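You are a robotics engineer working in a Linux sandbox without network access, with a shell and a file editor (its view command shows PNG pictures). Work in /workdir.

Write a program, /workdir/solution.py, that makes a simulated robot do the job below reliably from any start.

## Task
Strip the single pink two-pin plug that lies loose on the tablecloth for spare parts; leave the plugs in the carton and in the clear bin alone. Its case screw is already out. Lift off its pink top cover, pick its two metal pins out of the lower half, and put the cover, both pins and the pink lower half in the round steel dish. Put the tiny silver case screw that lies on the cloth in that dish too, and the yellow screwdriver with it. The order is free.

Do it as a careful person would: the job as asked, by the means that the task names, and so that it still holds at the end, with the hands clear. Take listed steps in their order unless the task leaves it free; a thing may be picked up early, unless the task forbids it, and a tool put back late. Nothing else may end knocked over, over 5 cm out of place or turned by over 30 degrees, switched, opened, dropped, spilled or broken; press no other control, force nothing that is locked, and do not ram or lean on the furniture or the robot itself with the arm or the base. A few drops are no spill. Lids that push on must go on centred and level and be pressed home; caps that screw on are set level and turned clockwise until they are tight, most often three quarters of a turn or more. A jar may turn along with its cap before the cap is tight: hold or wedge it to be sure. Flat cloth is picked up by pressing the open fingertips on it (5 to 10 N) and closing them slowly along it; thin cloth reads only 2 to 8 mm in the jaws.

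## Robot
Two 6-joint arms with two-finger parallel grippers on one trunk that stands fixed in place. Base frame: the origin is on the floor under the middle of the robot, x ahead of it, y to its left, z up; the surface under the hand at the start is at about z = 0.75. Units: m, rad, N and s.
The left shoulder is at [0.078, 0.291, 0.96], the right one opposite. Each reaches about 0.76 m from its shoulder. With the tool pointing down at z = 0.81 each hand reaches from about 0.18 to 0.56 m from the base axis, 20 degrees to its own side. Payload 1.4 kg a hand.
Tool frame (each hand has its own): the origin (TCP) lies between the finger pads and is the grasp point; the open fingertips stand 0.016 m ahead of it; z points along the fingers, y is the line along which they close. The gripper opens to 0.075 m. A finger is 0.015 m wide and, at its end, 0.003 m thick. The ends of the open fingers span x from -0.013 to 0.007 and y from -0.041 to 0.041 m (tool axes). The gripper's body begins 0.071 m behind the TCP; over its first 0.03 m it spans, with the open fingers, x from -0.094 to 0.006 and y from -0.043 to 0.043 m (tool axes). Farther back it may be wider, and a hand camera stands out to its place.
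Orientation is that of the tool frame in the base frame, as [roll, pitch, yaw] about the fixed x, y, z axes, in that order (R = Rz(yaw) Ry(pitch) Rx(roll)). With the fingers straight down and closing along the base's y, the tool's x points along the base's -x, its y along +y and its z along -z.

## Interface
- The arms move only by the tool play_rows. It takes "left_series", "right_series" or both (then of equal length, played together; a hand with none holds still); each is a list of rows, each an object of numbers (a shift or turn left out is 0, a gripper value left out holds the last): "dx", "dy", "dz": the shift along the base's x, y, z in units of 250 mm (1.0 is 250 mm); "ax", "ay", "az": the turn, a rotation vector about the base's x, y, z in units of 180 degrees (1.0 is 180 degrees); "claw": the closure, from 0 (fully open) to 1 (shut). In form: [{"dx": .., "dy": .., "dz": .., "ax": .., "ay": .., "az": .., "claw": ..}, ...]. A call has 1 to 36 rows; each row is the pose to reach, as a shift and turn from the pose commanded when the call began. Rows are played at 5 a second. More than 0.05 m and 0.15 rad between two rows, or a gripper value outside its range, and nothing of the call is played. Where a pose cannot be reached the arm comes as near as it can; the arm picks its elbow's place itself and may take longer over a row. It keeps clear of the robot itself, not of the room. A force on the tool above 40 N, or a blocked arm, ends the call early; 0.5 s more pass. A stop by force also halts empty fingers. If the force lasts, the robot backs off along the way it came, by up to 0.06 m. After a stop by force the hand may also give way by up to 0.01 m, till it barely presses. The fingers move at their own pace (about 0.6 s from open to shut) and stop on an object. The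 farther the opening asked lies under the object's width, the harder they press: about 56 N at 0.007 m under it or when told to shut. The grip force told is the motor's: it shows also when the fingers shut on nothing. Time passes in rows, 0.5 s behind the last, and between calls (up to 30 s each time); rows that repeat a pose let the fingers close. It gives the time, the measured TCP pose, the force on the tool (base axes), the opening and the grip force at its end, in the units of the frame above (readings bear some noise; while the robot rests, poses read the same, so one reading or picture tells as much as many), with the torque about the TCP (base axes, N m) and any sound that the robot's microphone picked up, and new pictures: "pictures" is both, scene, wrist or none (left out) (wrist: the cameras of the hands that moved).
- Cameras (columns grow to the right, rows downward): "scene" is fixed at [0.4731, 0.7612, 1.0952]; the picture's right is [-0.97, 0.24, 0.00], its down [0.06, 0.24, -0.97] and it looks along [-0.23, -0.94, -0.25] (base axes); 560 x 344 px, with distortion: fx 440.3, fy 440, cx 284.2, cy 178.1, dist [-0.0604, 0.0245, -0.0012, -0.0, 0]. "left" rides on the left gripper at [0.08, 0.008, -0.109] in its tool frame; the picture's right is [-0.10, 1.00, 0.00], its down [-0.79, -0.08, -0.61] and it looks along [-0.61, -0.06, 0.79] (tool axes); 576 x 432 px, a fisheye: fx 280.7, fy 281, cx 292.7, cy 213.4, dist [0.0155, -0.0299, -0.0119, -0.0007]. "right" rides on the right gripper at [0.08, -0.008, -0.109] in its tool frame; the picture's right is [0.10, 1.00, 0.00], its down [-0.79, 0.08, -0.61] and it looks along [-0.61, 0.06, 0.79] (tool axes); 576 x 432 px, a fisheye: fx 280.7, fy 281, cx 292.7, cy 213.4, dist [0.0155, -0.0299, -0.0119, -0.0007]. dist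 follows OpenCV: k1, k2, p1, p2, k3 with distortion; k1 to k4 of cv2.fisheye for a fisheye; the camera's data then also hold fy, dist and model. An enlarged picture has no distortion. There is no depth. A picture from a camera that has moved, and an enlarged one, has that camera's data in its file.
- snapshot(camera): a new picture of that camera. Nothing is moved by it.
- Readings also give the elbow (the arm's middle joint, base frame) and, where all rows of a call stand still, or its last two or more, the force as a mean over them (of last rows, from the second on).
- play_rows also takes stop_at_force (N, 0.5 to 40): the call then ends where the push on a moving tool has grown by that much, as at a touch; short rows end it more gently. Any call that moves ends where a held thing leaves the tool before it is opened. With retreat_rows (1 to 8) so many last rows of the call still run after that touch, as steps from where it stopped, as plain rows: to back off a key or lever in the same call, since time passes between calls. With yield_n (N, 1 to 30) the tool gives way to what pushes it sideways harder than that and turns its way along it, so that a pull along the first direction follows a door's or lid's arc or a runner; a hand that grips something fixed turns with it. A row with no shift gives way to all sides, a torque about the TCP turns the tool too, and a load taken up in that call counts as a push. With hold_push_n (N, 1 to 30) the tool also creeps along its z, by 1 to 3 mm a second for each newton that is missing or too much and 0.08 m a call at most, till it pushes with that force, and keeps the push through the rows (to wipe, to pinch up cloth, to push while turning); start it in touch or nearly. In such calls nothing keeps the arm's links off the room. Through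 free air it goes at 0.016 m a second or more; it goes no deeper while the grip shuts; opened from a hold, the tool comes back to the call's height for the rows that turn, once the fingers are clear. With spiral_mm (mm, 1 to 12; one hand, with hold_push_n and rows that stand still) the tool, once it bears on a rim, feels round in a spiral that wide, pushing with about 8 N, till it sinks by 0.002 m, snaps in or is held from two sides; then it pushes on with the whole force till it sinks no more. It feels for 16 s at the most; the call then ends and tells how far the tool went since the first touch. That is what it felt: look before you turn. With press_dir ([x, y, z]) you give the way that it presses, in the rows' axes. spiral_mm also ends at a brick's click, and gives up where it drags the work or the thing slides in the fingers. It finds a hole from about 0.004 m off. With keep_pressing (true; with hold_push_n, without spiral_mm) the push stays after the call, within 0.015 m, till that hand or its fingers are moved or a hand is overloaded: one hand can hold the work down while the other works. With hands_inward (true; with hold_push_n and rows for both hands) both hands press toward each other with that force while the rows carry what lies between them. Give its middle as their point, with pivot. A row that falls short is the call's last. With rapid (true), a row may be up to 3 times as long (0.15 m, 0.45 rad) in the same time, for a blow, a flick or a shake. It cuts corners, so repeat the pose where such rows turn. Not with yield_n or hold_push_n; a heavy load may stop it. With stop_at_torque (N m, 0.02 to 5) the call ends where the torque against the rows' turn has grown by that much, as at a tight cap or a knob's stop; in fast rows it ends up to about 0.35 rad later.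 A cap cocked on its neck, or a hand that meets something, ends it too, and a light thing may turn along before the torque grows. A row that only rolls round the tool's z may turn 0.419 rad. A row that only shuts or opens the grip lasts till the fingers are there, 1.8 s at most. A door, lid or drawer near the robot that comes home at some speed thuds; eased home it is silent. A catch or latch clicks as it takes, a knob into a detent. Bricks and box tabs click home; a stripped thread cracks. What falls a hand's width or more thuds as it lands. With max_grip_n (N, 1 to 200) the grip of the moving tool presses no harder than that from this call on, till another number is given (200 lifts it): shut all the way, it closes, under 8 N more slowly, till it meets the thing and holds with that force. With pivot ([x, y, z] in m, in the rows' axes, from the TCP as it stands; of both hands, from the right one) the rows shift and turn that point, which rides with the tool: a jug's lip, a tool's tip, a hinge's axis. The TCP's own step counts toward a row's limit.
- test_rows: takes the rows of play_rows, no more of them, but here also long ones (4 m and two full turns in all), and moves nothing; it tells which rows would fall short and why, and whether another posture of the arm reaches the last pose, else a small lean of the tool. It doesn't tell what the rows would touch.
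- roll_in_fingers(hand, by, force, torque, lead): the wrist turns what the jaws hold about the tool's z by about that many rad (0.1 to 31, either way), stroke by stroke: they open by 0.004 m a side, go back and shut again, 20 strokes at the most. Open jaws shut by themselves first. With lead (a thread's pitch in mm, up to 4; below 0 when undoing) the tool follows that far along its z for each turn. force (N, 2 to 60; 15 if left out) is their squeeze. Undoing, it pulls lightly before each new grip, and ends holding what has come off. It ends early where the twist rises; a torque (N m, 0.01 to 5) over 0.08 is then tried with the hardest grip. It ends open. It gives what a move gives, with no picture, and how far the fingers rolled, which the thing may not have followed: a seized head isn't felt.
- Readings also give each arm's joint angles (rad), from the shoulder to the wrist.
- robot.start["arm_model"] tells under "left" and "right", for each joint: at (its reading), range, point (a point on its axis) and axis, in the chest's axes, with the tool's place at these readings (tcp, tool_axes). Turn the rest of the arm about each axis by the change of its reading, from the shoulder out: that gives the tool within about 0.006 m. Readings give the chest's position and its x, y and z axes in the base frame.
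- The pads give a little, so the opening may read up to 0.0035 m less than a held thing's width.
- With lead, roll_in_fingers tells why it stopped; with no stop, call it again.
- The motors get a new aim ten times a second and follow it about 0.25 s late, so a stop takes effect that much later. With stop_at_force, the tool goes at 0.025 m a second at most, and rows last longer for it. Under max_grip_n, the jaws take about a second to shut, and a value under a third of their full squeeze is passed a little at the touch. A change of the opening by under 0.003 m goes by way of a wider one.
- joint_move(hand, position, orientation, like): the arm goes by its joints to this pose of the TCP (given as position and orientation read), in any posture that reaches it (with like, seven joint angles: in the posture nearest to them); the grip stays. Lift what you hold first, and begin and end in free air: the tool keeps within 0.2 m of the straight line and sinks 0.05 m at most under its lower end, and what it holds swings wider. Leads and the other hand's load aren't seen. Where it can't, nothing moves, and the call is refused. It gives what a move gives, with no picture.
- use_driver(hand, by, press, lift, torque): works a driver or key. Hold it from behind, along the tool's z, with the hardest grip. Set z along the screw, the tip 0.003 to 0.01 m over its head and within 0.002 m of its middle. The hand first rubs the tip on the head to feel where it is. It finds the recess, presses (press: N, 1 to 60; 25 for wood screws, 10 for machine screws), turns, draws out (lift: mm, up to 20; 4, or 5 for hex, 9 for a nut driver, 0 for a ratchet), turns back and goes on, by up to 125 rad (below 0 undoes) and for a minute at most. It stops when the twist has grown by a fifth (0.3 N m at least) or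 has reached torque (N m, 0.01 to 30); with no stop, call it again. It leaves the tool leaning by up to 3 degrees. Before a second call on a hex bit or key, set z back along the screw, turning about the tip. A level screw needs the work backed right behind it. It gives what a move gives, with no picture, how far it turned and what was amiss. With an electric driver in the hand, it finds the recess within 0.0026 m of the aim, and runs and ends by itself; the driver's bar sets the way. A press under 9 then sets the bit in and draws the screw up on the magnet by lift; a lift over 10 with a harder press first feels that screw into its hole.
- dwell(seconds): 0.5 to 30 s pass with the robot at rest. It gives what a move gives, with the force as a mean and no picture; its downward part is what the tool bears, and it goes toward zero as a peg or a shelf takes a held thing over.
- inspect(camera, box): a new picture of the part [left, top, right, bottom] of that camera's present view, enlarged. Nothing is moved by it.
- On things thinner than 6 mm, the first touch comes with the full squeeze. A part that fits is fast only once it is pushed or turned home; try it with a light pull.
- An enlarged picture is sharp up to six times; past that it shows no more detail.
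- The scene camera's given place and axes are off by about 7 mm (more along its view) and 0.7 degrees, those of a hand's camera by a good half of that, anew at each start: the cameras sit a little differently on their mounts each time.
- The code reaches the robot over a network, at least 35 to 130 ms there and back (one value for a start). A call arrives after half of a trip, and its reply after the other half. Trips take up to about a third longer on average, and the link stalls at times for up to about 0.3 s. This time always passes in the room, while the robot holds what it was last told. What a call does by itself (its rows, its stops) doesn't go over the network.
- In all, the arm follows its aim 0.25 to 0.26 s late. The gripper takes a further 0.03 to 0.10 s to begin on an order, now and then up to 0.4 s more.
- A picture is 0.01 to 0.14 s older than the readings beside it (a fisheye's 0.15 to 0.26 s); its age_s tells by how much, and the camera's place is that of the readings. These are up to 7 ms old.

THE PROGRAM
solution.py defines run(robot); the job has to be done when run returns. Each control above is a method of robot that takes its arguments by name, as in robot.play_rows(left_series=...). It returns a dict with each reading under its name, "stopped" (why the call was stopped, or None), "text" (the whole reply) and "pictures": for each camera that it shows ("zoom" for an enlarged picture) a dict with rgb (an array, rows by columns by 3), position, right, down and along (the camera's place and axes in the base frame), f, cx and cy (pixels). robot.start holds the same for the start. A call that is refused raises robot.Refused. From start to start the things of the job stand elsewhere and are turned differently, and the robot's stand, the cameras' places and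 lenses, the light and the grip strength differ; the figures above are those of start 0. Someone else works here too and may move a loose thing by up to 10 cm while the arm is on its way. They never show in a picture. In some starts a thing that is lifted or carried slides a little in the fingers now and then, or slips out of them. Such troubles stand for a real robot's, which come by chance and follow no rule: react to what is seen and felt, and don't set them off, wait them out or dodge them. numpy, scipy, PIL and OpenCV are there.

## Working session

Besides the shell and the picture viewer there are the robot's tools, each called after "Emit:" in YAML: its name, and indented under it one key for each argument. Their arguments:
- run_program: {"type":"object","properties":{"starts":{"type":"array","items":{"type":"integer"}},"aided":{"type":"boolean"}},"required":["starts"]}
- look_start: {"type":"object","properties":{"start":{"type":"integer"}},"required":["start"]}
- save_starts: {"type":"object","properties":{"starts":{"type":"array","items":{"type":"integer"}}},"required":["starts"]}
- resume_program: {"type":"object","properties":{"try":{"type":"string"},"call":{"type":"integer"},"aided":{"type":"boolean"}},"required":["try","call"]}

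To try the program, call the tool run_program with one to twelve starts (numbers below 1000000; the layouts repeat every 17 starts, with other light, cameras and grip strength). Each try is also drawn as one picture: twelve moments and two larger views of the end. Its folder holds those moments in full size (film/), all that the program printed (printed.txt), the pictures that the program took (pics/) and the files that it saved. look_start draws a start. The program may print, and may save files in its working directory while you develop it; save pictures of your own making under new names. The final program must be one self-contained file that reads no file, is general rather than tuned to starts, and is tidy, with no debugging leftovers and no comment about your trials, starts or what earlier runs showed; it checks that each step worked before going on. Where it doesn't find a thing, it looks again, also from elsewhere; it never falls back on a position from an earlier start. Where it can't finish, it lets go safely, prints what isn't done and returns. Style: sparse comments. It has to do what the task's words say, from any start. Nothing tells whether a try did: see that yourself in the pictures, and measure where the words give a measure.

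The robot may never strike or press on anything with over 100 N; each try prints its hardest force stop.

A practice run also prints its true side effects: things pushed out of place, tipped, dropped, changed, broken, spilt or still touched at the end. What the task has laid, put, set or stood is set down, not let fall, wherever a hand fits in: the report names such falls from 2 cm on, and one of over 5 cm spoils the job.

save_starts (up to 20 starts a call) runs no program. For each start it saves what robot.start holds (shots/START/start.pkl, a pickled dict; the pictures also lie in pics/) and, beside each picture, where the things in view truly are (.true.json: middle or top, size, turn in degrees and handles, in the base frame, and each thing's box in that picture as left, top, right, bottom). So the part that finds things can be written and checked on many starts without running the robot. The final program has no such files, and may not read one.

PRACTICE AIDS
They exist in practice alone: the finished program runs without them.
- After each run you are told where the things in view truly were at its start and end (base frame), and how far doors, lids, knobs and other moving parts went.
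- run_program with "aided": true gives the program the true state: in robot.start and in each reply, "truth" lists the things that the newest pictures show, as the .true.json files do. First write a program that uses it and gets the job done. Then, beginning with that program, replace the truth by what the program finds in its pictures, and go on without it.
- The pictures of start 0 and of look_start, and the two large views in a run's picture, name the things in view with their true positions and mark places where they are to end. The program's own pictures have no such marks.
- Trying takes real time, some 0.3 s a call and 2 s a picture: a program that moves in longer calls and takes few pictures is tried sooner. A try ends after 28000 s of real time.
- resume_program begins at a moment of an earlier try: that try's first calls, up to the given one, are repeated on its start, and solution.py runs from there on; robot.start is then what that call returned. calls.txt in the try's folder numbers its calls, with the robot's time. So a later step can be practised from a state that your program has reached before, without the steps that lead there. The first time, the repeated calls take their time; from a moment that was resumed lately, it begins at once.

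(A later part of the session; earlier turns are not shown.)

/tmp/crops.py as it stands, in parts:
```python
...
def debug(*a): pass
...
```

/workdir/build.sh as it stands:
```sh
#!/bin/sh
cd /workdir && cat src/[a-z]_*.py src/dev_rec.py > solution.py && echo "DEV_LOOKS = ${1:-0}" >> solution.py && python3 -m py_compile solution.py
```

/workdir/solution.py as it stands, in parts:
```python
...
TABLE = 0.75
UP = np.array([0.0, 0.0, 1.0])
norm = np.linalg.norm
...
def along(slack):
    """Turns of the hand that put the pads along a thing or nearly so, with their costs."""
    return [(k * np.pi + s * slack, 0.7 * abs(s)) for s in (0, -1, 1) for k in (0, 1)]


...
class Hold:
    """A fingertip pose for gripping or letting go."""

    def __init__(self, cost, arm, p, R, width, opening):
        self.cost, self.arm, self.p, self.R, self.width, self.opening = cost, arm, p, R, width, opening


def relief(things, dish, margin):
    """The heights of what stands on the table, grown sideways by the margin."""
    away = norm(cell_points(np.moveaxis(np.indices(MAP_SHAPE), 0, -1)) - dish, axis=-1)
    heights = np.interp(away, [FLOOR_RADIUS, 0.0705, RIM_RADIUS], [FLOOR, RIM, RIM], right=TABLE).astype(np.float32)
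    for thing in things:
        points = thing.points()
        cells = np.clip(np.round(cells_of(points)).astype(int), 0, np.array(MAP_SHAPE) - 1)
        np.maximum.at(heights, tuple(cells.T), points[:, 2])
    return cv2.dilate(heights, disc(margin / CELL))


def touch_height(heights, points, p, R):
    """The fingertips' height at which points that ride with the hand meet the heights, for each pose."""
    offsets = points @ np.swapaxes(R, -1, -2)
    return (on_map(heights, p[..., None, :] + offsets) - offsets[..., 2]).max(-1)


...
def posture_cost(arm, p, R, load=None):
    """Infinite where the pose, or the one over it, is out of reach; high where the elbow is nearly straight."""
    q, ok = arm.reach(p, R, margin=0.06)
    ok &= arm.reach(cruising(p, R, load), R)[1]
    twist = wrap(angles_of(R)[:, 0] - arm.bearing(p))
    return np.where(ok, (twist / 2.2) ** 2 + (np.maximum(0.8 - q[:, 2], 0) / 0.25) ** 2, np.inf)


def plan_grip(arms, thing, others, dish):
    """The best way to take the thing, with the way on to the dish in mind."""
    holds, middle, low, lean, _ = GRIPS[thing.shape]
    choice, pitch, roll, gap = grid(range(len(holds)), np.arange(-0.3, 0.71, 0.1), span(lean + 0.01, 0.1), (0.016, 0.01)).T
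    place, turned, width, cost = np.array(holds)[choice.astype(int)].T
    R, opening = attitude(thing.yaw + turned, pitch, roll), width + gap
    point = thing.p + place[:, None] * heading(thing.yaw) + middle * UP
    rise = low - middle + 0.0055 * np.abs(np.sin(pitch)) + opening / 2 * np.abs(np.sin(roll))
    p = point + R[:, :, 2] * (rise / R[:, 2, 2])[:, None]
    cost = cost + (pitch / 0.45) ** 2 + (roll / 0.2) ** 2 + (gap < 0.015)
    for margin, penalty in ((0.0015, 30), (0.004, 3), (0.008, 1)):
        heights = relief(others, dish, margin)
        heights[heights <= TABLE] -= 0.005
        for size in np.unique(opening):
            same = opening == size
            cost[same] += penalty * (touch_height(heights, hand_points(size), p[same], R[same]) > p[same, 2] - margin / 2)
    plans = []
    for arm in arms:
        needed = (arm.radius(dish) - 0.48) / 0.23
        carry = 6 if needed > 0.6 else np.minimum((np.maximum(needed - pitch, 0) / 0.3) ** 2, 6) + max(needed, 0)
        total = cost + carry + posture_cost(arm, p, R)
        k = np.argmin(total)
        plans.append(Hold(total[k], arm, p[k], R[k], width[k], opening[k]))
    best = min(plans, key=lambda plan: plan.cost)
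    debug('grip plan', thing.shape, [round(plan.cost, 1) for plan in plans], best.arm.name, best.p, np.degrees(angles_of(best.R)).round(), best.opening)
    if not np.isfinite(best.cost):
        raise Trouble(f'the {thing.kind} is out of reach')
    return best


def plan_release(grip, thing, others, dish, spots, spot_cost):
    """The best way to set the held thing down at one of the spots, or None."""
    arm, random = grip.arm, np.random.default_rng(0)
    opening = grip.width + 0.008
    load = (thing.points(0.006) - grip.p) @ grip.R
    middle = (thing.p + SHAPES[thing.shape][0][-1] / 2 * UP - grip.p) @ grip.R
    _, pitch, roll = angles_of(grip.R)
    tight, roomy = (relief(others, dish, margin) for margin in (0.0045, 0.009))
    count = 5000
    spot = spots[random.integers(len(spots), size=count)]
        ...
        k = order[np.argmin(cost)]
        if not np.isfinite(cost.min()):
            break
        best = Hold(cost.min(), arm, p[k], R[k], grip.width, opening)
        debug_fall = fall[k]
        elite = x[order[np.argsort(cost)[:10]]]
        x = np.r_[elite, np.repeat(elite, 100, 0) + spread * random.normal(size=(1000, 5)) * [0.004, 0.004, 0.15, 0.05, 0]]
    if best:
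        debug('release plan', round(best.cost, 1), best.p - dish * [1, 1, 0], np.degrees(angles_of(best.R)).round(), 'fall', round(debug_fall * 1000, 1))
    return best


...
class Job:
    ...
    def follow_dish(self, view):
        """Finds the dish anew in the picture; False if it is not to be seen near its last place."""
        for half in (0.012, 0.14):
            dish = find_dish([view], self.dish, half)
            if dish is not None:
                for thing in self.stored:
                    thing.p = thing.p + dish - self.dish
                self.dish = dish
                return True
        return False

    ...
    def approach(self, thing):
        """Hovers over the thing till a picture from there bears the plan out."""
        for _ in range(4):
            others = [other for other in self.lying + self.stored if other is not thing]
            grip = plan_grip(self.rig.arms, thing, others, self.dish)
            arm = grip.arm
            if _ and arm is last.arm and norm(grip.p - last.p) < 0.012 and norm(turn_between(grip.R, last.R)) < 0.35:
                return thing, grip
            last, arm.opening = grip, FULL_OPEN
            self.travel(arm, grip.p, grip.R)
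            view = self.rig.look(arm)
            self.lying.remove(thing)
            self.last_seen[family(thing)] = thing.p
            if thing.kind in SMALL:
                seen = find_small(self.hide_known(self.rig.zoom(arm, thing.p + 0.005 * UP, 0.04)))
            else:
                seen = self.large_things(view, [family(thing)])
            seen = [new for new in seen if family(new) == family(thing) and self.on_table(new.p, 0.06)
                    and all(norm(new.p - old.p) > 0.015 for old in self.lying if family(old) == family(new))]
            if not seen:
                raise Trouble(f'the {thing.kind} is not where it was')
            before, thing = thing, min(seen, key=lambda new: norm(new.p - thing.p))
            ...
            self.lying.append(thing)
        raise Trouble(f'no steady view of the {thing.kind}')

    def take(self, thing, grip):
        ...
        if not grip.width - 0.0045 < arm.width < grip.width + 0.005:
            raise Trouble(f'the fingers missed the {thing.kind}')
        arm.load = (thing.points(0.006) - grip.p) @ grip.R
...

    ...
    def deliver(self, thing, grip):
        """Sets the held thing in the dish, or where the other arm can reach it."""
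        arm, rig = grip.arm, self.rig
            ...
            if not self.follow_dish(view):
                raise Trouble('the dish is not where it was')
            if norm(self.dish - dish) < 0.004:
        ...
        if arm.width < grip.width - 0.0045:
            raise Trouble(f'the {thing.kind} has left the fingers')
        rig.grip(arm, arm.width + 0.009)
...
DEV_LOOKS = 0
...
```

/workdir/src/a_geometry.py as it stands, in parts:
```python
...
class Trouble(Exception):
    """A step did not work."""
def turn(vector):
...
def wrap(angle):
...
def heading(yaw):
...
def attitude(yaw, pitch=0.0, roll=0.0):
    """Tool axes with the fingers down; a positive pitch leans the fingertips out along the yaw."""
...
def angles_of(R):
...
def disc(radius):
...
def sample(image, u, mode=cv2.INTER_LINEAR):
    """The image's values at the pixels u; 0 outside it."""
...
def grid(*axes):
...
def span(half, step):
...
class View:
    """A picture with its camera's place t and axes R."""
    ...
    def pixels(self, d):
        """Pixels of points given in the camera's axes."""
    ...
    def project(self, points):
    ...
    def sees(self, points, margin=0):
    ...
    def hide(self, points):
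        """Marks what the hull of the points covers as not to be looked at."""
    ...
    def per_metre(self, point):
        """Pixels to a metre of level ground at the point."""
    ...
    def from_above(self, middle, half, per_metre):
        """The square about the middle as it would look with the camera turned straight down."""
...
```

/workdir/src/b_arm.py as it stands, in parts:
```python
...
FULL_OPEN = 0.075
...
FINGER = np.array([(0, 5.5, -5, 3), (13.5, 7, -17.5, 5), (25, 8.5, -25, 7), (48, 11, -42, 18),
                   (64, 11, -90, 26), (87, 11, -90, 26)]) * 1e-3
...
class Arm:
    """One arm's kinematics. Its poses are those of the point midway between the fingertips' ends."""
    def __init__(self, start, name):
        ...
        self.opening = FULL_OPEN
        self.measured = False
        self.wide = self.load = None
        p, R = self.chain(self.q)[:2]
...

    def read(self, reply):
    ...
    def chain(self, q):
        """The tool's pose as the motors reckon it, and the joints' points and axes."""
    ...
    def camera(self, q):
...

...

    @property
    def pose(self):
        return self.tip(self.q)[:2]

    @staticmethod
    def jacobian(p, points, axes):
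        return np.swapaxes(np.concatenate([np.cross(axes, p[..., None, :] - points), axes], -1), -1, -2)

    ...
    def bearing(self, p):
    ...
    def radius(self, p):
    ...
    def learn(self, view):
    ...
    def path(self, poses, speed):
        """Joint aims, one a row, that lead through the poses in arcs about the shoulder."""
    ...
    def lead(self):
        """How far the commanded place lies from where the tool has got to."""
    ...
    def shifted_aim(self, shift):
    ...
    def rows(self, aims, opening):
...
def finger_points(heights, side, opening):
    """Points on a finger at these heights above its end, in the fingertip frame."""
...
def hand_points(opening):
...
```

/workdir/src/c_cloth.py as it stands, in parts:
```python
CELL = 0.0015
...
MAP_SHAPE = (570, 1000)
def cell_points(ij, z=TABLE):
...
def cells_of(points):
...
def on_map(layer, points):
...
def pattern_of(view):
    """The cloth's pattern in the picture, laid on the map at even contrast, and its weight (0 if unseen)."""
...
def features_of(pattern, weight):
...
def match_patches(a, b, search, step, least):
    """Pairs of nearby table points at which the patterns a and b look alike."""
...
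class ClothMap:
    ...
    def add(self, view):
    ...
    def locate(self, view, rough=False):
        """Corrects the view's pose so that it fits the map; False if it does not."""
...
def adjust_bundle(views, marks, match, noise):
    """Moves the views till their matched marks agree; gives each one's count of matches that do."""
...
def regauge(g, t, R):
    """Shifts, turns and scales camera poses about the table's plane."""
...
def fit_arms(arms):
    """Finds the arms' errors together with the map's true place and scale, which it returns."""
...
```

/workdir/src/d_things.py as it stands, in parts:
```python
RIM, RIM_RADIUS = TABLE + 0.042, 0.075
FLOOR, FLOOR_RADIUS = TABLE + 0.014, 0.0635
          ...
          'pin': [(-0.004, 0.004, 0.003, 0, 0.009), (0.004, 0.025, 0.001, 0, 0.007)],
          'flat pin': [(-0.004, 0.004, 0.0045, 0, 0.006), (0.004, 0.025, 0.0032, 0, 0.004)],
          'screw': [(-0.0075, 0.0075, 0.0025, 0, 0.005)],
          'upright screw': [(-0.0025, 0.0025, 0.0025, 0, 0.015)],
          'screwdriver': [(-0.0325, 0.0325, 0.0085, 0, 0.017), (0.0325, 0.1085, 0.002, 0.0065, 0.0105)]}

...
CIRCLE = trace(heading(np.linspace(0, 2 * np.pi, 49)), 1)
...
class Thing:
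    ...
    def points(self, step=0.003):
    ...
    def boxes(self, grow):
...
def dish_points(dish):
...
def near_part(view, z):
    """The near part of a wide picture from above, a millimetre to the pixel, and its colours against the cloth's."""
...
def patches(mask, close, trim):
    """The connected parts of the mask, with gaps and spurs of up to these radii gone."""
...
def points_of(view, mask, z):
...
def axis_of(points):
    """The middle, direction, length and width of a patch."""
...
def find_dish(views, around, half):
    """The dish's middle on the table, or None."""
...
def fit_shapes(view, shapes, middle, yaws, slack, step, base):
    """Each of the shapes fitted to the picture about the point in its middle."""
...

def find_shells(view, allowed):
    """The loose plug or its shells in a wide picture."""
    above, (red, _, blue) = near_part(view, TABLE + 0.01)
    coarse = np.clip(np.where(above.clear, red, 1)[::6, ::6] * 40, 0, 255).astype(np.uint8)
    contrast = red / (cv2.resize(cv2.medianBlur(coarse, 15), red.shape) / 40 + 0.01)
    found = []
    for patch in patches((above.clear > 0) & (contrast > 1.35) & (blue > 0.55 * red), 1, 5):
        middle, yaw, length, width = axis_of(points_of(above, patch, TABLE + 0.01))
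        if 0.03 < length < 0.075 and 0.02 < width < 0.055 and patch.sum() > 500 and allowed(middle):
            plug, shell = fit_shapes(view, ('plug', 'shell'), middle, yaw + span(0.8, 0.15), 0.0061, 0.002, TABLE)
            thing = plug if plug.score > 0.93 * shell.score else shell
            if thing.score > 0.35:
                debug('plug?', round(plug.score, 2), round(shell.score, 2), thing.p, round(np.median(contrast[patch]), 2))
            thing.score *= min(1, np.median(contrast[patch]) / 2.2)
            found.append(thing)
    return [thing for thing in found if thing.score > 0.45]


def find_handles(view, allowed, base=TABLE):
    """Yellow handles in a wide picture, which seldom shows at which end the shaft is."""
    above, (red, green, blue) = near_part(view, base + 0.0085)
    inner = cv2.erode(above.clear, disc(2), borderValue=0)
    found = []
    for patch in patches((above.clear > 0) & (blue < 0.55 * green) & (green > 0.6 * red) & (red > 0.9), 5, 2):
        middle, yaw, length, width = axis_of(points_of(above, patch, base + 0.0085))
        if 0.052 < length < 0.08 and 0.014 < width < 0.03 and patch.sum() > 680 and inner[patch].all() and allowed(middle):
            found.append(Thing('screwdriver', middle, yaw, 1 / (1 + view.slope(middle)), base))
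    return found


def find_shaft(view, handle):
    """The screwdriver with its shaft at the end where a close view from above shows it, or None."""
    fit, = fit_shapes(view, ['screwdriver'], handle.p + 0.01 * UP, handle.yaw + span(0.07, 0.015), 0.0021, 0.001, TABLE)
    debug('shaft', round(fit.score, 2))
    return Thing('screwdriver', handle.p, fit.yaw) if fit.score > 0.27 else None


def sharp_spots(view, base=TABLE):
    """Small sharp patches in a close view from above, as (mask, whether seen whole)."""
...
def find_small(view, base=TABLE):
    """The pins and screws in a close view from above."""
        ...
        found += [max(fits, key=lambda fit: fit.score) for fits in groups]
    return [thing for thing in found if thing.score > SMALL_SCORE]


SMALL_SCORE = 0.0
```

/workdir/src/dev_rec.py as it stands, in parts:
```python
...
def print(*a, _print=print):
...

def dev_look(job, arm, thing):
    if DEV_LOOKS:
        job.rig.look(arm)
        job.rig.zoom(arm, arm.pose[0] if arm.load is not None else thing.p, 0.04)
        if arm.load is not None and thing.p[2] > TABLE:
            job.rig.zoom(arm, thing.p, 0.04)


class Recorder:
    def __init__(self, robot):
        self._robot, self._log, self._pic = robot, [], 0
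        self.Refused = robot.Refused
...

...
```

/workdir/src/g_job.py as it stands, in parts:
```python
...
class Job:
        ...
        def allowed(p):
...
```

```bash
cd /workdir && cat > src/e_rig.py <<'EOF'
# Poses of the left hand (x, y, z, yaw, pitch); the right hand's are mirrored.
SURVEY = [(0.40, 0.16, 0.93, -0.3, 0.0), (0.38, 0.13, 0.86, 0.7, 0.0), (0.53, 0.14, 0.88, -0.2, 0.45),
          (0.48, 0.34, 0.92, 0.5, 0.15), (0.33, 0.33, 0.85, -1.2, -0.1), (0.29, 0.17, 0.90, -0.5, -0.25)]
PARK = (0.25, 0.42, 0.92, 0.6, 0.0)


def hand_pose(arm, x, y, z, yaw, pitch):
    return np.array([x, arm.side * y, z]), attitude(arm.side * yaw, pitch)


class Rig:
    """The robot, moving and seeing in the frame of the cloth map."""

    def __init__(self, robot):
        self.robot = robot
        self.arms = [Arm(robot.start, name) for name in ('left', 'right')]
        self.cloth, self.views = ClothMap([]), []
        self.bare = self.table = None

    def other(self, arm):
        return self.arms[arm.side > 0]

    def call(self, name, **arguments):
        try:
            reply = getattr(self.robot, name)(**arguments)
        except self.robot.Refused as refusal:
            raise Trouble(f'{name} was refused: {refusal}')
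        for arm in self.arms:
            if arm.name + '_position' in reply:
                arm.read(reply)
        return reply

    def play(self, aims, **options):
        """Plays joint aims {arm: rows}."""
        count = max(map(len, aims.values()))
        aims = {arm: list(q) + [q[-1]] * (count - len(q)) for arm, q in aims.items()}
        for first in range(0, count, 36):
            series = {arm.name + '_series': arm.rows(q[first:first + 36], arm.opening) for arm, q in aims.items()}
            stopped = self.call('play_rows', **series, pictures='none', **options)['stopped']
            for arm, q in aims.items():
                arm.aim = q[first:first + 36][-1]
            if not stopped and any(norm(arm.lead()) > 0.02 for arm in aims):
                self.rest()
                stopped = any(norm(arm.lead()) > 0.03 for arm in aims) and 'the arm fell short'
            if stopped:
                for arm in aims:
                    arm.aim, arm.astray = arm.q, True
                raise Trouble(stopped)

    def regain(self, arm):
        """A stop leaves the commanded pose unknown; this sets it anew."""
        aim = arm.q
        p, R = arm.chain(aim)[:2]
        self.call('joint_move', hand=arm.name, position=p.tolist(), like=np.insert(aim, 2, 0).tolist(),
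                  orientation=Rotation.from_matrix(R).as_euler('xyz').tolist())
        arm.aim, arm.astray = aim, False
        debug('regained', arm.lead() * 1000)

    def rest(self):
        for _ in range(8):
            before = np.array([arm.pose[0] for arm in self.arms])
            self.call('dwell', seconds=0.5)
            if np.abs([arm.pose[0] for arm in self.arms] - before).max() < 0.0005:
                break

    def move(self, arm, *poses, speed=0.03):
        if poses:
            aims = arm.path(poses, speed)
            self.play({arm: aims + aims[-1:] * 2})

    def grip(self, arm, opening, **options):
        arm.opening = min(opening, FULL_OPEN)
        self.play({arm: [arm.aim] * 3}, **options)

    def settle(self, arm, p, within):
        """Creeps to the place, or till the fingers bear on something, and takes the strain off the sticky joints."""
        debug('settling', (arm.pose[0] - p) * 1000, arm.lead() * 1000)
        for tries in range(30):
            error = p - arm.pose[0]
            if norm(error * [0.6, 0.6, 1]) < within * (1 + 0.02 * tries) or norm(arm.lead()) > 0.013:
                break
            self.play({arm: [arm.shifted_aim(np.clip(0.6 * error, -0.004, 0.004))] * 2})
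        debug('settled', tries, (arm.pose[0] - p) * 1000, arm.lead() * 1000, arm.force)
        self.play({arm: [arm.q] * 2})

    def place_view(self, arm, picture):
        view = View(picture)
        view.t, view.R = arm.camera(arm.q)[:2]
        p, R = arm.pose
        for side, k in grid((-1, 1), range(len(FINGER) - 1)):
            view.hide(p + finger_points(np.linspace(*FINGER[k:k + 2, 0], 3), side, max(arm.width, 0)) @ R.T)
        view.hide(p + grid((0.008, -0.04, -0.09), (-0.05, 0, 0.05), (-0.075, -0.12)) @ R.T)
        if arm.load is not None:
            view.hide(p + arm.load @ R.T)
        if view.dist is not None:
            view.clear &= cv2.circle(0 * view.clear, np.int32(view.centre), int(view.focal[0]), 1, -1)
        slack = 0.001 if arm.measured else 0.01
        view.clear = cv2.erode(view.clear, disc(1 + slack * view.focal[0] / 0.15))
        return view

    def snapshot(self, arm):
        return self.call('snapshot', camera=arm.name)['pictures'][arm.name]

    def look(self, arm):
        """A hand picture, located on the cloth; the arm learns its true place from it."""
        self.rest()
        view = arm.wide = self.place_view(arm, self.snapshot(arm))
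        debug_before = arm.pose[0]
        view.located = self.cloth.locate(view) or self.cloth.locate(view, rough=True)
        if view.located:
            arm.learn(view)
        debug('look', arm.name, view.located, (arm.pose[0] - debug_before) * 1000)
        return view

    def enlarge(self, arm, u, size):
        u = np.clip(u, size, arm.wide.size - size)
        return self.call('inspect', camera=arm.name, box=np.int32(np.r_[u - size, u + size]).tolist())['pictures']['zoom']

    def zoom(self, arm, point, half):
        """A close view from above, after a look, that reaches up to half metres to each side of the point."""
        wide = arm.wide
        u = wide.project(point)
        size = max(min(half * wide.per_metre(point), (305 - norm(u - wide.centre)) / 1.41, 100), 48)
        view = self.place_view(arm, self.enlarge(arm, u, size))
        return view.from_above(point, half, np.clip(view.per_metre(point), 2500, min(6000, 350 / half)))

    def measure_fingers(self, arm):
        ends = np.array([(-0.012, s * FULL_OPEN / 2, 0) for s in (-1, 1)]) @ arm.mount[0] + arm.tip_in_camera
        arm.measure_fingers([View(self.enlarge(arm, u, 58)) for u in arm.wide.pixels(ends)])

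    def survey(self, poses):
        """Maps the cloth with both hands and finds the arms' errors."""
        shots = []
        for k in range(-1, len(poses)):
            if k >= 0:
                aims = {arm: arm.path([hand_pose(arm, *poses[k if arm.side > 0 else -1 - k])], 0.035)
                        for arm in self.arms}
                self.play({arm: q + q[-1:] * 2 for arm, q in aims.items()})
            self.rest()
            for arm in self.arms:
                picture = self.snapshot(arm)
                arm.wide = View(picture)
                if not arm.measured:
                    self.measure_fingers(arm)
                arm.wide = self.place_view(arm, picture)
                shots.append((arm, arm.q, arm.wide))
        self.calibrate(shots)

    def calibrate(self, shots):
        """Joins the survey's pictures, given as (arm, joint angles, view), into the map."""
        views = [view for _, _, view in shots]
        for _ in range(2):
            counts = adjust_bundle(views, [features_of(*pattern_of(view)) for view in views], match_features, 0.001)
            debug('features', counts)
        views = [view for view, count in zip(views, counts) if count > 30]
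        for _ in range(2):
            table = ClothMap(views).table()[1]
            marks = [(pattern, weight * table) for pattern, weight in map(pattern_of, views)]
            counts = adjust_bundle(views, marks, lambda a, b: match_patches(a, b, 4, 20, 0.8), 0.0003)
            views = [view for view, count in zip(views, counts) if count > 50]
            debug('matches', counts)
        for arm in self.arms:
            arm.sightings = [(q, view.t, view.R) for owner, q, view in shots if owner is arm and view in views]
            if len(arm.sightings) < 3 or not arm.measured:
                raise Trouble(f"the {arm.name} hand's camera could not be calibrated")
        gauge = fit_arms(self.arms)
        self.views = views
        for view in self.views:
            view.t, view.R = regauge(gauge, view.t, view.R)
        self.cloth = ClothMap(self.views)
        self.bare, self.table = self.cloth.table()

    def extend_map(self, view):
        if view.located:
            self.cloth.add(view)
            bare, table = self.cloth.table()
            self.bare, self.table = self.bare | bare, self.table | table


EOF
python3 - <<'EOF'
import re
p='/workdir/src/b_arm.py'; s=open(p).read()
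s=s.replace("        self.measured = False\n","        self.measured = self.astray = False\n")
s=s.replace("""    @staticmethod
    def jacobian""","""    @property
    def holding(self):
        return self.opening == 0 and self.width > 0.0007

    @staticmethod
    def jacobian""")
open(p,'w').write(s)
p='/workdir/src/d_things.py'; s=open(p).read()
a=s.index("def find_shells"); b=s.index("def find_handles")
s=s[:a]+'''def find_shells(view, allowed):
    """What looks like the loose plug or one of its shells in a wide picture."""
    above, (red, _, blue) = near_part(view, TABLE + 0.01)
    coarse = np.clip(np.where(above.clear, red, 1)[::6, ::6] * 40, 0, 255).astype(np.uint8)
    contrast = red / (cv2.resize(cv2.medianBlur(coarse, 15), red.shape) / 40 + 0.01)
    found = []
    for patch in patches((above.clear > 0) & (contrast > 1.35) & (blue > 0.55 * red), 1, 5):
        middle, yaw, length, width = axis_of(points_of(above, patch, TABLE + 0.01))
        if 0.03 < length < 0.075 and 0.02 < width < 0.055 and patch.sum() > 500 and allowed(middle):
            fits = fit_shapes(view, ('plug', 'shell'), middle, yaw + span(0.8, 0.15), 0.0061, 0.002, TABLE)
            thing = max(fits, key=lambda fit: fit.score)
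            thing.score *= min(1, np.median(contrast[patch]) / 2.2)
            found.append(thing)
    return [thing for thing in found if thing.score > 0.33]


def fit_shell(view, guess, plug_odds):
    """The whole plug or one shell where a close view from above bears the guess out, or None."""
    plug, shell = fit_shapes(view, ('plug', 'shell'), guess.p + 0.6 * guess.height * UP, guess.yaw + span(0.25, 0.06),
                             0.0061, 0.0015, TABLE)
    debug('shell?', round(plug.score, 2), round(shell.score, 2), plug.p, shell.p)
    thing = plug if plug_odds * plug.score > shell.score else shell
    return thing if thing.score > 0.3 else None


def stands_out(view, thing):
    """Whether the place of a shell is much lighter than the cloth about it."""
    def redness(points):
        return np.median(sample(view.rgb, view.project(points[view.sees(points)]))[:, 0])

    top = thing.p + grid(span(0.019, 0.001), span(0.008, 0.001), [0.006]) @ thing.R.T
    about = thing.p + np.r_[0.032 * CIRCLE[:, 0], 0.038 * CIRCLE[:, 0], 0.044 * CIRCLE[:, 0]]
    debug('stands out', view.sees(top).sum(), view.sees(top).any() and redness(top) / redness(about))
    return view.sees(top).sum() > 20 and redness(top) > 1.35 * redness(about)


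'''+s[b:]
s=s.replace('''    return [thing for thing in found if thing.score > SMALL_SCORE]


SMALL_SCORE = 0.0
''','''    return [thing for thing in found if thing.score > (0.3 if thing.kind == 'pin' else 0.4)]


''')
open(p,'w').write(s)
EOF
tail -8 src/d_things.py; grep -n "def source" -A6 replay.py
```

```text
            groups.append([fit_upright_screw(view, spot, base),
                           *fit_shapes(view, ['screw'], middle, yaw + span(0.21, 0.1), 0.0031, 0.0006, base)])
        for fits in groups:
            debug('small?', [(fit.shape, round(fit.score, 2)) for fit in fits], fits[0].p)
        found += [max(fits, key=lambda fit: fit.score) for fits in groups]
    return [thing for thing in found if thing.score > (0.3 if thing.kind == 'pin' else 0.4)]


24:def source():
25-    return ''.join(open(f).read() for f in sorted(glob.glob('/workdir/src/[a-z]_*.py')))
26-def load_cal(run, G):
27-    c=pickle.load(open(run+'/cal.pkl','rb'))
28-    def mk(cls,d):
29-        o=cls.__new__(cls); o.__dict__.update(d); o.cache={}; return o
30-    return dict(arms=[mk(G['Arm'],a) for a in c['arms']],views=[mk(G['View'],v) for v in c['views']],later=[mk(G['View'],v) for v in c['later']],cloth=mk(G['ClothMap'],c['cloth']),truth=c['truth'])
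```

```bash
cd /workdir && cat > src/f_plan.py <<'EOF'
def along(slack):
    """Turns of the hand that put the pads along a thing or nearly so, with their costs."""
    return [(k * np.pi + s * slack, 0.7 * abs(s)) for s in (0, -1, 1) for k in (0, 1)]


CRUISE = RIM + 0.018
SHELL_HOLDS = [(0.006, 0, 0.028, 0), (0.006, np.pi, 0.028, 0), (0, np.pi / 2, 0.043, 1.5), (0, -np.pi / 2, 0.043, 1.5)]
# For each shape: the ways to hold it (place along it, turn, width, cost), the height of the pads' middle
# and of the fingertips over its base, the most that the fingers may lean sideways, and the squeeze.
GRIPS = {'plug': (SHELL_HOLDS, 0.013, 0.0107, 0.0, 20),
         'shell': (SHELL_HOLDS, 0.005, 0.002, 0.0, 20),
         'pin': ([(0, t, 0.006, cost) for t, cost in along(0.25)], 0.004, 0.0015, 0.3, 20),
         'flat pin': ([(0, t, 0.009, cost) for t, cost in along(0.25)], 0.003, 0.001, 0.1, 20),
         'screw': ([(0.003, t, 0.005, cost) for t, cost in along(0.3)], 0.002, -0.0005, 0.0, 15),
         'upright screw': ([(0, t, 0.005, 0) for t in np.arange(0, 6.2, 0.3)], 0.012, 0.005, 0.2, 15),
         'screwdriver': ([(x, t, 0.017, 30 * abs(x) + cost) for x in (0.002, -0.012) for t, cost in along(0.15)],
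                         0.0085, 0.002, 0.3, 35)}


class Hold:
    """A fingertip pose for gripping or letting go."""

    def __init__(self, cost, arm, p, R, width, opening):
        self.cost, self.arm, self.p, self.R, self.width, self.opening = cost, arm, p, R, width, opening


def relief(things, dish, margin):
    """The heights of what stands on the table, grown sideways by the margin."""
    away = norm(cell_points(np.moveaxis(np.indices(MAP_SHAPE), 0, -1)) - dish, axis=-1)
    heights = np.interp(away, [FLOOR_RADIUS, 0.0705, RIM_RADIUS], [FLOOR, RIM, RIM], right=TABLE).astype(np.float32)
    for thing in things:
        points = thing.points()
        cells = np.clip(np.round(cells_of(points)).astype(int), 0, np.array(MAP_SHAPE) - 1)
        np.maximum.at(heights, tuple(cells.T), points[:, 2])
    return cv2.dilate(heights, disc(margin / CELL))


def touch_height(heights, points, p, R):
    """The fingertips' height at which points that ride with the hand meet the heights, for each pose."""
    offsets = points @ np.swapaxes(R, -1, -2)
    return (on_map(heights, p[..., None, :] + offsets) - offsets[..., 2]).max(-1)


def cruising(p, R, load=None):
    """The place over p at which the open hand and its load just pass over everything."""
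    points = hand_points(FULL_OPEN) if load is None else np.r_[hand_points(0.03), load]
    lowest = (points @ np.swapaxes(R, -1, -2))[..., 2].min(-1)
    return np.concatenate([p[..., :2], (CRUISE - lowest)[..., None]], -1)


def posture_cost(arm, p, R, load=None):
    """Infinite where the pose, or the one over it, is out of reach; high where the elbow is nearly straight."""
    q, ok = arm.reach(p, R, margin=0.06)
    ok &= arm.reach(np.maximum(cruising(p, R, load), p + 0.02 * UP), R)[1]
    twist = wrap(angles_of(R)[:, 0] - arm.bearing(p))
    return np.where(ok, (twist / 2.2) ** 2 + (np.maximum(0.8 - q[:, 2], 0) / 0.25) ** 2, np.inf)


def plan_look(arms, point, height, twist):
    """The arm and the pose, with the fingertips at the height, from which the point is best seen; or None."""
    slope, turned, lean = grid((0.35, 0.5, 0.65, 0.8), twist + span(1.5, 0.5), np.arange(-0.2, 0.65, 0.1)).T
    plans = []
    for arm in arms:
        yaw = arm.bearing(point) + turned
        R = turn(-lean[:, None] * heading(arm.bearing(point) + np.pi / 2)) @ attitude(yaw)
        ahead = R @ arm.mount[0] @ arm.tip_in_camera
        sight = (slope[:, None] * heading(yaw) - UP) * (height - ahead[:, 2:] - TABLE)
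        p = point * [1, 1, 0] + TABLE * UP - sight + ahead
        off_axis = np.arccos((sight * (R @ arm.mount[0][:, 2])).sum(1) / norm(sight, axis=1))
        cost = 5 * slope + (off_axis / 0.5) ** 4 + (lean / 0.4) ** 2 + np.abs(turned - twist) + posture_cost(arm, p, R)
        k = np.argmin(cost)
        plans.append((cost[k] + 2 * norm(arm.pose[0] - point), arm, p[k], R[k]))
    cost, *plan = min(plans, key=lambda plan: plan[0])
    return plan if np.isfinite(cost) else None


def plan_grip(arms, thing, others, dish):
    """The best way to take the thing, with the way on to the dish in mind."""
    holds, middle, low, lean, _ = GRIPS[thing.shape]
    choice, pitch, roll, gap = grid(range(len(holds)), np.arange(-0.3, 0.71, 0.1), span(lean + 0.01, 0.1), (0.016, 0.01)).T
    place, turned, width, cost = np.array(holds)[choice.astype(int)].T
    R, opening = attitude(thing.yaw + turned, pitch, roll), width + gap
    point = thing.p + place[:, None] * heading(thing.yaw) + middle * UP
    rise = low - middle + 0.005 * np.abs(np.sin(pitch)) + opening / 2 * np.abs(np.sin(roll))
    p = point + R[:, :, 2] * (rise / R[:, 2, 2])[:, None]
    cost = cost + (pitch / 0.45) ** 2 + (roll / 0.2) ** 2 + (gap < 0.015)
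    for margin, penalty in ((0.0015, 30), (0.004, 3), (0.008, 1)):
        heights = relief(others, dish, margin)
        heights[heights <= TABLE] -= 0.01
        for size in np.unique(opening):
            same = opening == size
            cost[same] += penalty * (touch_height(heights, hand_points(size), p[same], R[same]) > p[same, 2] - margin / 2)
    plans = []
    for arm in arms:
        needed = (arm.radius(dish) - 0.48) / 0.23
        carry = 6 if needed > 0.6 else np.minimum((np.maximum(needed - pitch, 0) / 0.3) ** 2, 6) + max(needed, 0)
        total = cost + carry + posture_cost(arm, p, R)
        k = np.argmin(total)
        plans.append(Hold(total[k], arm, p[k], R[k], width[k], opening[k]))
    best = min(plans, key=lambda plan: plan.cost)
    debug('grip plan', thing.shape, [round(plan.cost, 1) for plan in plans], best.arm.name, best.p, np.degrees(angles_of(best.R)).round(), best.opening)
    if not np.isfinite(best.cost):
        raise Trouble(f'the {thing.kind} is out of reach')
    return best


def plan_release(grip, thing, others, dish, spots, spot_cost):
    """The best way to set the held thing down at one of the spots, or None."""
    arm, random = grip.arm, np.random.default_rng(0)
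    opening = grip.width + 0.008
    load = (thing.points(0.006) - grip.p) @ grip.R
    middle = (thing.p + thing.height / 2 * UP - grip.p) @ grip.R
    _, pitch, roll = angles_of(grip.R)
    tight, roomy = (relief(others, dish, margin) for margin in (0.0045, 0.009))
    count = 5000
    x = np.c_[spots[random.integers(len(spots), size=count), :2], random.uniform(-1.8, 1.8, count),
              pitch + random.uniform(-0.4, 0.7, count) * random.integers(2, size=count),
              roll + random.normal(0, 0.2, count) * random.integers(2, size=count)]
    best = None
    for spread in (1.0, 0.6, 0.3, 0):
        x[:, 3:] = np.clip(x[:, 3:], -0.4, (0.7, 0.4))
        spot = np.c_[x[:, :2], np.full(len(x), spots[0, 2])]
        R = attitude(arm.bearing(spot) + x[:, 2], x[:, 3], x[:, 4])
        p = spot - R @ middle
        lowest = [np.maximum(touch_height(heights, load, p, R), touch_height(heights, hand_points(opening), p, R))
                  for heights in (tight, roomy)]
        fall = lowest[0] - p[:, 2] - thing.height / 2
        p[:, 2] = lowest[0] + 0.0005
        cost = np.interp(fall, (0, 0.015, 0.035), (0, 5, 25), right=np.inf) + np.minimum((lowest[1] - lowest[0]) / 0.005, 1.5)
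        cost += ((x[:, 3] - pitch) / 0.4) ** 2 + ((x[:, 4] - roll) / 0.25) ** 2
        cost += spot_cost(p[:, None] + load @ np.swapaxes(R, 1, 2))
        lean = (R[:, :, 2] * heading(arm.bearing(p))).sum(1)
        order = np.argsort(cost + (x[:, 2] / 2.2) ** 2 + 40 * np.maximum(arm.radius(p) - 0.49 - 0.23 * lean, 0) ** 0.5)[:400]
        cost = cost[order] + posture_cost(arm, p[order], R[order], load)
        k = order[np.argmin(cost)]
        if not np.isfinite(cost.min()):
            break
        best = Hold(cost.min(), arm, p[k], R[k], grip.width, opening)
        debug_fall = fall[k]
        elite = x[order[np.argsort(cost)[:10]]]
        x = np.r_[elite, np.repeat(elite, 100, 0) + spread * random.normal(size=(1000, 5)) * [0.006, 0.006, 0.15, 0.06, 0.04]]
    debug('release plan', best and (round(best.cost, 1), best.p - dish * [1, 1, 0], np.degrees(angles_of(best.R)).round(), 'fall', round(debug_fall * 1000, 1)))
    return best


EOF
cat > src/g_job.py <<'EOF'
# What goes in the dish, in order: the places for each kind, along and across the screwdriver's lane.
SEATS = {'screw': [(0.0, 0.0)], 'pin': [(-0.026, 0.022), (-0.026, -0.022)],
         'shell': [(0.014, 0.029), (0.014, -0.029)], 'screwdriver': [(0.0, 0.0)]}
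SMALL = {'pin', 'screw'}
MIDDLE = np.array([0.4, 0.0, TABLE])


def count(things, kind):
    return sum((thing.kind == kind) * (1 + (thing.shape == 'plug')) for thing in things)


def well_seen(view, points, margin):
    """Which of the points the view shows from a good angle, with this much room about them."""
    d = (points - view.t) @ view.R
    seen = (view.slope(points) < 0.95) & (d[:, 2] > 0.7 * norm(d, axis=1))
    return np.all([seen & view.sees(points + margin * heading(a)) for a in np.arange(6.0)], 0)


class Job:
    def __init__(self, robot):
        self.rig = Rig(robot)
        self.dish = self.lane = self.held = None
        self.lying, self.stored = [], []
        self.leads = dict.fromkeys(SEATS, MIDDLE)
        self.plug_odds = 1.15
        self.cover_lift = 0.0

    def on_cloth(self, p):
        """Whether places are on the open cloth and in reach, not in the dish or in a box."""
        around = p[..., None, :] + grid(span(0.04, 0.01), span(0.04, 0.01), [0.0])
        from_dish = norm((p - self.dish)[..., :2], axis=-1)
        free = (on_map(self.rig.bare, around).mean(-1) > 0.4) | ((from_dish < 0.13) & (on_map(self.rig.table, p) > 0))
        return free & (from_dish > RIM_RADIUS) & (np.min([arm.radius(p) for arm in self.rig.arms], 0) < 0.67)

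    def unseen(self, kinds):
        return {kind for kind in kinds if count(self.lying + self.stored, kind) < len(SEATS[kind])}

    def known(self, thing):
        return [old for old in self.lying if old.kind == thing.kind and norm(old.p - thing.p) < 0.012]

    def note(self, thing):
        """Keeps the newest sightings, no more of them than there are such things."""
        debug('noted', thing.shape, thing.p, round(np.degrees(thing.yaw)), round(thing.score, 2))
        self.lying = [old for old in self.lying if old not in self.known(thing)] + [thing]
        while count(self.lying + self.stored, thing.kind) > len(SEATS[thing.kind]):
            self.lying.remove(next(old for old in self.lying if old.kind == thing.kind))

    def hide_known(self, view):
        view.hide(dish_points(self.dish))
        for thing in self.lying + self.stored:
            for points in thing.boxes(0.003) * (thing.kind not in SMALL):
                view.hide(points)
        return view

    # Moving about

    def rise(self, arm):
        p, R = arm.pose
        high = cruising(p, R, arm.load)
        return [(high, R)] if high[2] > p[2] + 0.006 else []

    def park(self, arm):
        rest = hand_pose(arm, *PARK)
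        if norm(arm.pose[0] - rest[0]) > 0.03:
            self.rig.move(arm, *self.rise(arm), rest, speed=0.04)

    def travel(self, arm, p, R):
        """Goes up and across to over the pose, with the other hand out of the way."""
        self.park(self.rig.other(arm))
        self.rig.move(arm, *self.rise(arm), (np.maximum(p, cruising(p, R, arm.load)), R))

    def look_over(self, point, twist=0.0):
        """Takes a picture from over the point; gives the arm that did, or None if neither gets there."""
        cluttered = point[0] > 0.3 and not on_map(self.rig.table, point + 0.07 * CIRCLE[:, 0]).all()
        plan = plan_look(self.rig.arms, point, CRUISE + (0.09 if cluttered else 0.02), twist)
        if plan is None:
            return None
        arm, p, R = plan
        debug('look over', point, arm.name, p, np.degrees(angles_of(R)).round())
        arm.opening = FULL_OPEN
        self.travel(arm, p, R)
        self.rig.extend_map(self.rig.look(arm))
        return arm

    # Finding things

    def follow_dish(self, view):
        """Finds the dish anew in the picture; False if it is not to be seen near its last place."""
        dish = find_dish([view], self.dish, 0.14)
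        if dish is not None:
            for thing in self.stored:
                thing.p = thing.p + dish - self.dish
            self.dish = dish
        return dish is not None

    def seek_dish(self):
        places = MIDDLE + grid((0, -0.14, 0.14), span(0.45, 0.15), [0.0])
        for place in [self.dish, *places[np.argsort(norm(places - self.dish, axis=1))]]:
            arm = self.look_over(place)
            if arm is not None:
                self.dish, last = place, self.dish
                found, self.dish = find_dish([arm.wide], place, 0.14), last
                if found is not None:
                    self.follow_dish_to(found)
                    return
        raise Trouble('the dish is not to be found')

    def large_guesses(self, view, kind):
        return {'shell': find_shells, 'screwdriver': find_handles}[kind](view, self.on_cloth)

    def confirm(self, arm, guess):
        """Notes what a close view shows of the guessed thing, and gives that."""
        if guess.kind in SMALL:
            seen = find_small(self.hide_known(self.rig.zoom(arm, guess.p + 0.005 * UP, 0.04)))
        elif guess.kind == 'shell':
            odds = 0 if count(self.stored, 'shell') else self.plug_odds
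            seen = [fit_shell(self.rig.zoom(arm, guess.p + 0.6 * guess.height * UP, 0.045), guess, odds)]
        else:
            ends = (guess.p + side * 0.06 * heading(guess.yaw) + 0.0085 * UP for side in (1, -1))
            seen = [next(filter(None, (find_shaft(self.rig.zoom(arm, end, 0.04), guess) for end in ends)), None)]
        seen = [thing for thing in seen if thing is not None and self.on_cloth(thing.p)]
        for thing in seen:
            self.note(thing)
        return seen

    def note_large(self, arm):
        """Takes in the large things that the last look shows in new places."""
        for kind in ('shell', 'screwdriver'):
            if count(self.stored, kind) < len(SEATS[kind]):
                for guess in self.large_guesses(arm.wide, kind):
                    if not self.known(guess) and arm.wide.slope(guess.p) < 1.2:
                        self.confirm(arm, guess)

    def scan(self, arm, cells, kinds):
        """Goes over what the last look shows of the cells, tile by tile; gives those that are dealt with."""
        todo, done, tried = well_seen(self.hide_known(arm.wide), cells, 0.012), np.zeros(len(cells), bool), []
        while todo.sum() > 3 and self.unseen(kinds):
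            middle = cells[todo & (norm(cells - cells[todo][0], axis=1) < 0.11)].mean(0)
            tile = self.hide_known(self.rig.zoom(arm, middle, 0.1))
            seen = todo & well_seen(tile, cells, 0.012)
            for spot, whole in sharp_spots(tile):
                point, _, length, width = axis_of(points_of(tile, spot, TABLE + 0.005))
                new = all(thing.distance(point) > 0.006 for thing in self.lying + tried)
                if new and length < 0.045 and width < 0.03 and self.on_cloth(point) and self.unseen(kinds):
                    tried.append(Thing('upright screw', point, 0.0))
                    if not self.confirm(arm, tried[-1]) and not whole:
                        seen &= norm(cells - point, axis=1) > 0.025
            done |= seen
            todo &= ~seen & (norm(cells - middle, axis=1) > 0.04) & (norm(cells - cells[todo][0], axis=1) > 0.01)
        return done

    def search(self, kinds, around, reach, twist=0.0):
        """Looks over the cloth, from the given point outwards, till the things of these kinds are found."""
        cells = grid(np.arange(0.12, 0.75, 0.015), span(0.7, 0.015), [TABLE])
        distance = norm((cells - around)[:, :2], axis=1)
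        cells = cells[np.argsort(distance)[:(distance < reach).sum()]]
        while self.unseen(kinds):
            keep = self.on_cloth(cells) & (norm(cells - self.dish, axis=1) > RIM_RADIUS + 0.015)
            for thing in self.lying:
                keep &= thing.distance(cells) > 0.018
            cells = cells[keep]
            if not len(cells):
                break
            near = norm(cells - cells[0], axis=1)
            arm, done = self.look_over((cells[near < 0.09].mean(0) + cells[0]) / 2, twist), near < 0.03
            if arm is not None:
                self.note_large(arm)
                done |= self.scan(arm, cells, kinds) if self.unseen(kinds) & SMALL else well_seen(arm.wide, cells, 0.035)
            cells = cells[~done]
            if not len(cells):
                break

    def find(self, kind):
        for reach, twist in ((0.25, 0.0), (0.3, 1.0), (0.8, -1.0)):
            if not count(self.lying, kind):
                self.search([kind], self.leads[kind], reach, twist)
        found = [thing for thing in self.lying if thing.kind == kind]
        return found[-1] if found else None

    # Handling things

    def others(self, thing):
        return [other for other in self.lying + self.stored if other is not thing]

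    def approach(self, thing):
        """Hovers over the thing till a picture from there bears the plan out."""
        for _ in range(4):
            grip = plan_grip(self.rig.arms, thing, self.others(thing), self.dish)
            arm = grip.arm
            arm.opening = FULL_OPEN
            self.travel(arm, grip.p, grip.R)
            view = self.rig.look(arm)
            self.lying.remove(thing)
            self.leads[thing.kind] = thing.p
            if norm(thing.p - self.dish) < 0.2:
                self.follow_dish(view)
            self.note_large(arm)
            seen = self.known(thing) or [new for new in self.confirm(arm, thing) if new.kind == thing.kind]
            seen = [new for new in seen if new in self.lying]
            if not seen:
                raise Trouble(f'the {thing.kind} is not where it was')
            before, thing = thing, min(seen, key=lambda new: norm(new.p - thing.p))
            debug('seen', thing.shape, (thing.p - before.p) * 1000, round(np.degrees(wrap(thing.yaw - before.yaw))))
            if norm(thing.p - before.p) < 0.015:
                return thing, plan_grip(self.rig.arms, thing, self.others(thing), self.dish)
        raise Trouble(f'there is no steady view of the {thing.kind}')

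    def take(self, thing, grip):
        arm, rig = grip.arm, self.rig
        whole = thing.shape == 'plug'
        p, R = grip.p + whole * self.cover_lift * UP, grip.R
        arm.opening = grip.opening
        self.travel(arm, p, R)
        rig.move(arm, (p + 0.02 * UP, R), (p + 0.008 * UP, R), speed=0.012)
        rig.look(arm)
        rig.move(arm, (p + 0.002 * UP, R), speed=0.004)
        rig.settle(arm, p, 0.0007)
        self.lying.remove(thing)
        rig.grip(arm, 0.0, max_grip_n=GRIPS[thing.shape][-1])
        grip.p, grip.R = arm.pose
        debug('closed', round(arm.width * 1000, 1), 'off', (grip.p - p) * 1000, arm.force)
        if not arm.holding or abs(arm.width - grip.width + 0.001) > 0.004:
            self.plug_odds *= 0.85 if whole else 1
            raise Trouble(f'the fingers missed the {thing.kind}')
        arm.load, self.held = (thing.points(0.006) - grip.p) @ grip.R, (thing, grip)
        rig.move(arm, (grip.p + 0.02 * UP, grip.R), speed=0.008)
        rig.move(arm, *self.rise(arm), speed=0.015)
        debug('lifted', round(arm.width * 1000, 1))
        if not arm.holding:
            raise Trouble(f'the {thing.kind} has left the fingers')
        if whole:
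            lower, cover = (Thing('shell', thing.p, thing.yaw, base=TABLE + z) for z in (0, 0.008))
            if not stands_out(rig.look(arm), lower):
                self.cover_lift += 0.001
                raise Trouble('the lower half came up with the cover')
            self.lying.append(lower)
            self.plug_odds = 0.85
            arm.load, self.held = (cover.points(0.006) - grip.p) @ grip.R, (cover, grip)
        dev_look(self, arm, thing)

    def plan_into_dish(self, thing, grip):
        seats = self.dish + np.c_[SEATS[thing.kind], np.zeros(len(SEATS[thing.kind]))] @ turn(-self.lane * UP)
        spots = grid(span(0.04, 0.002), span(0.04, 0.002), [FLOOR - TABLE])

        def spot_cost(points):
            middle = (points.min(1) + points.max(1))[:, :2] / 2
            cost = norm(middle[:, None] - seats[:, :2], axis=2).min(1) / 0.012
            cost += np.maximum(norm(middle - self.dish[:2], axis=1) - 0.036, 0) / 0.001
            in_lane = np.maximum(0.014 - np.abs((points - self.dish) @ heading(self.lane + np.pi / 2)).min(1), 0)
            return cost + (thing.kind == 'shell') * in_lane / 0.005

        spots = self.dish + spots[norm(spots[:, :2], axis=1) < 0.04]
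        return plan_release(grip, thing, self.lying + self.stored, self.dish, spots, spot_cost)

    def plan_onto_cloth(self, thing, grip, taker):
        """A place on the bare cloth from which the taker can well pick the thing up."""
        free = cv2.erode(self.rig.bare, disc(0.02 / CELL)) & (relief(self.lying, self.dish, 0.035) <= TABLE)
        spots = grid(np.arange(0.2, 0.55, 0.004), span(0.45, 0.004), [TABLE])
        spots = spots[(on_map(free, spots) > 0) & (taker.radius(spots) < 0.54) & (grip.arm.radius(spots) < 0.6)]

        def spot_cost(points):
            crowded = 5 * (on_map(free, points) == 0).mean(1) + 20 * (on_map(self.rig.table, points) == 0).any(1)
            held = points[:, :len(points[0]) // 2].mean(1)
            return crowded + np.maximum(taker.radius(held) - 0.42, 0) / 0.04 + np.maximum(0.32 - held[:, 0], 0) / 0.03

        return plan_release(grip, thing, self.lying + self.stored, self.dish, spots, spot_cost) if len(spots) else None

    def set_down(self, place, base):
        """Lowers the held thing from over the place and lets it go; gives it as it then lies."""
        (thing, grip), arm, rig = self.held, place.arm, self.rig
        rig.move(arm, (place.p + 0.012 * UP, place.R), speed=0.012)
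        rig.move(arm, (place.p + 0.003 * UP, place.R), speed=0.005)
        rig.settle(arm, place.p, 0.0012)
        debug('letting go', round(arm.width * 1000, 1), arm.force)
        if not arm.holding:
            raise Trouble(f'the {thing.kind} has left the fingers')
        p, R = arm.pose
        carried = R @ grip.R.T
        axis = carried @ heading(thing.yaw)
        left = Thing(thing.shape, p + carried @ (thing.p - grip.p), np.arctan2(axis[1], axis[0]), base=base)
        (self.stored if base == FLOOR else self.lying).append(left)
        arm.load = self.held = None
        rig.grip(arm, arm.width + 0.009)
        rig.move(arm, (p + 0.015 * UP, R), speed=0.008)
        rig.move(arm, *self.rise(arm), speed=0.02)
        return left

    def deliver(self):
        """Sets the held thing in the dish, or where the other arm can reach it."""
        thing, grip = self.held
        arm, rig = grip.arm, self.rig
        other = rig.other(arm)
        for _ in range(4):
            dish, place = self.dish, self.plan_into_dish(thing, grip)
            if (place is None or place.cost > 13) and other.radius(dish) < arm.radius(dish) - 0.03:
                relay = self.plan_onto_cloth(thing, grip, other)
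                if relay is not None:
                    self.travel(arm, relay.p, relay.R)
                    view = rig.look(arm)
                    self.follow_dish(view)
                    if norm(self.dish - dish) > 0.01:
                        continue
                    dev_look(self, arm, self.set_down(relay, TABLE))
                    return
            if place is None:
                break
            self.travel(arm, place.p, place.R)
            if not self.follow_dish(rig.look(arm)):
                self.travel(arm, arm.pose[0] + 0.06 * UP - 0.04 * heading(arm.bearing(dish)), place.R)
                if not self.follow_dish(rig.look(arm)):
                    raise Trouble('the dish is not where it was')
            elif norm(self.dish - dish) < 0.004:
                place.p = place.p + self.dish - dish
                dev_look(self, arm, self.set_down(place, FLOOR))
                return
        raise Trouble(f'there is no way to set the {thing.kind} in the dish')

    def recover(self):
        """Gets the hands empty and up; what they still hold is set down first."""
        rig = self.rig
        for arm in rig.arms:
            if self.held is not None and self.held[1].arm is arm and not arm.holding:
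                self.leads[self.held[0].kind] = arm.pose[0]
                arm.load = self.held = None
            if arm.opening == 0 and arm.load is None:
                rig.grip(arm, max(arm.width, 0) + 0.012)
            rig.move(arm, *self.rise(arm), speed=0.015)
            if arm.astray:
                rig.regain(arm)
        if self.held is not None:
            thing, grip = self.held
            self.travel(grip.arm, grip.p, grip.R)
            rig.look(grip.arm)
            self.set_down(grip, TABLE)

    def put_away(self, kind):
        for _ in range(4 * len(SEATS[kind]) + 6):
            if count(self.stored, kind) >= len(SEATS[kind]):
                return
            try:
                self.recover()
                thing = self.find(kind)
                if thing is None:
                    return
                self.take(*self.approach(thing))
                self.deliver()
            except Trouble as trouble:
                print(trouble)

    def do(self):
        rig = self.rig
        rig.survey(SURVEY)
        self.dish = find_dish(rig.views[:8], MIDDLE - [0, 0.12, 0], 0.34)
        for kind in ('screwdriver', 'shell'):
            guesses = [guess for view in rig.views for guess in self.large_guesses(view, kind)]
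            if guesses:
                self.leads[kind] = max(guesses, key=lambda guess: guess.score).p
            self.find(kind)
        for thing in self.lying:
            if thing.kind == 'shell':
                self.leads.update(dict.fromkeys(SMALL, thing.p))
        self.search(SMALL, self.leads['pin'], 0.3)
        driver = self.find('screwdriver')
        bringers = [arm for arm in rig.arms if arm.radius(self.dish) < 0.62] or rig.arms
        self.lane = min(bringers, key=lambda arm: arm.radius(driver.p if driver else self.dish)).bearing(self.dish)
        for kind in SEATS:
            self.put_away(kind)
        self.recover()
        for arm in rig.arms:
            self.park(arm)
EOF
python3 - <<'EOF'
p='/workdir/src/dev_rec.py'; s=open(p).read()
a=s.index("def dev_look"); b=s.index("class Recorder")
s=s[:a]+'''def dev_look(job, arm, thing):
    if DEV_LOOKS and arm.load is None:
        view = job.rig.look(arm)
        job.rig.zoom(arm, thing.p + 0.004 * UP, 0.04)
        debug('dev', thing.shape, thing.p, thing.yaw)
    elif DEV_LOOKS:
        job.rig.look(arm)
        job.rig.zoom(arm, arm.pose[0], 0.03)


'''+s[b:]
open(p,'w').write(s)
EOF
./build.sh 1
```

```text
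(no output)
```

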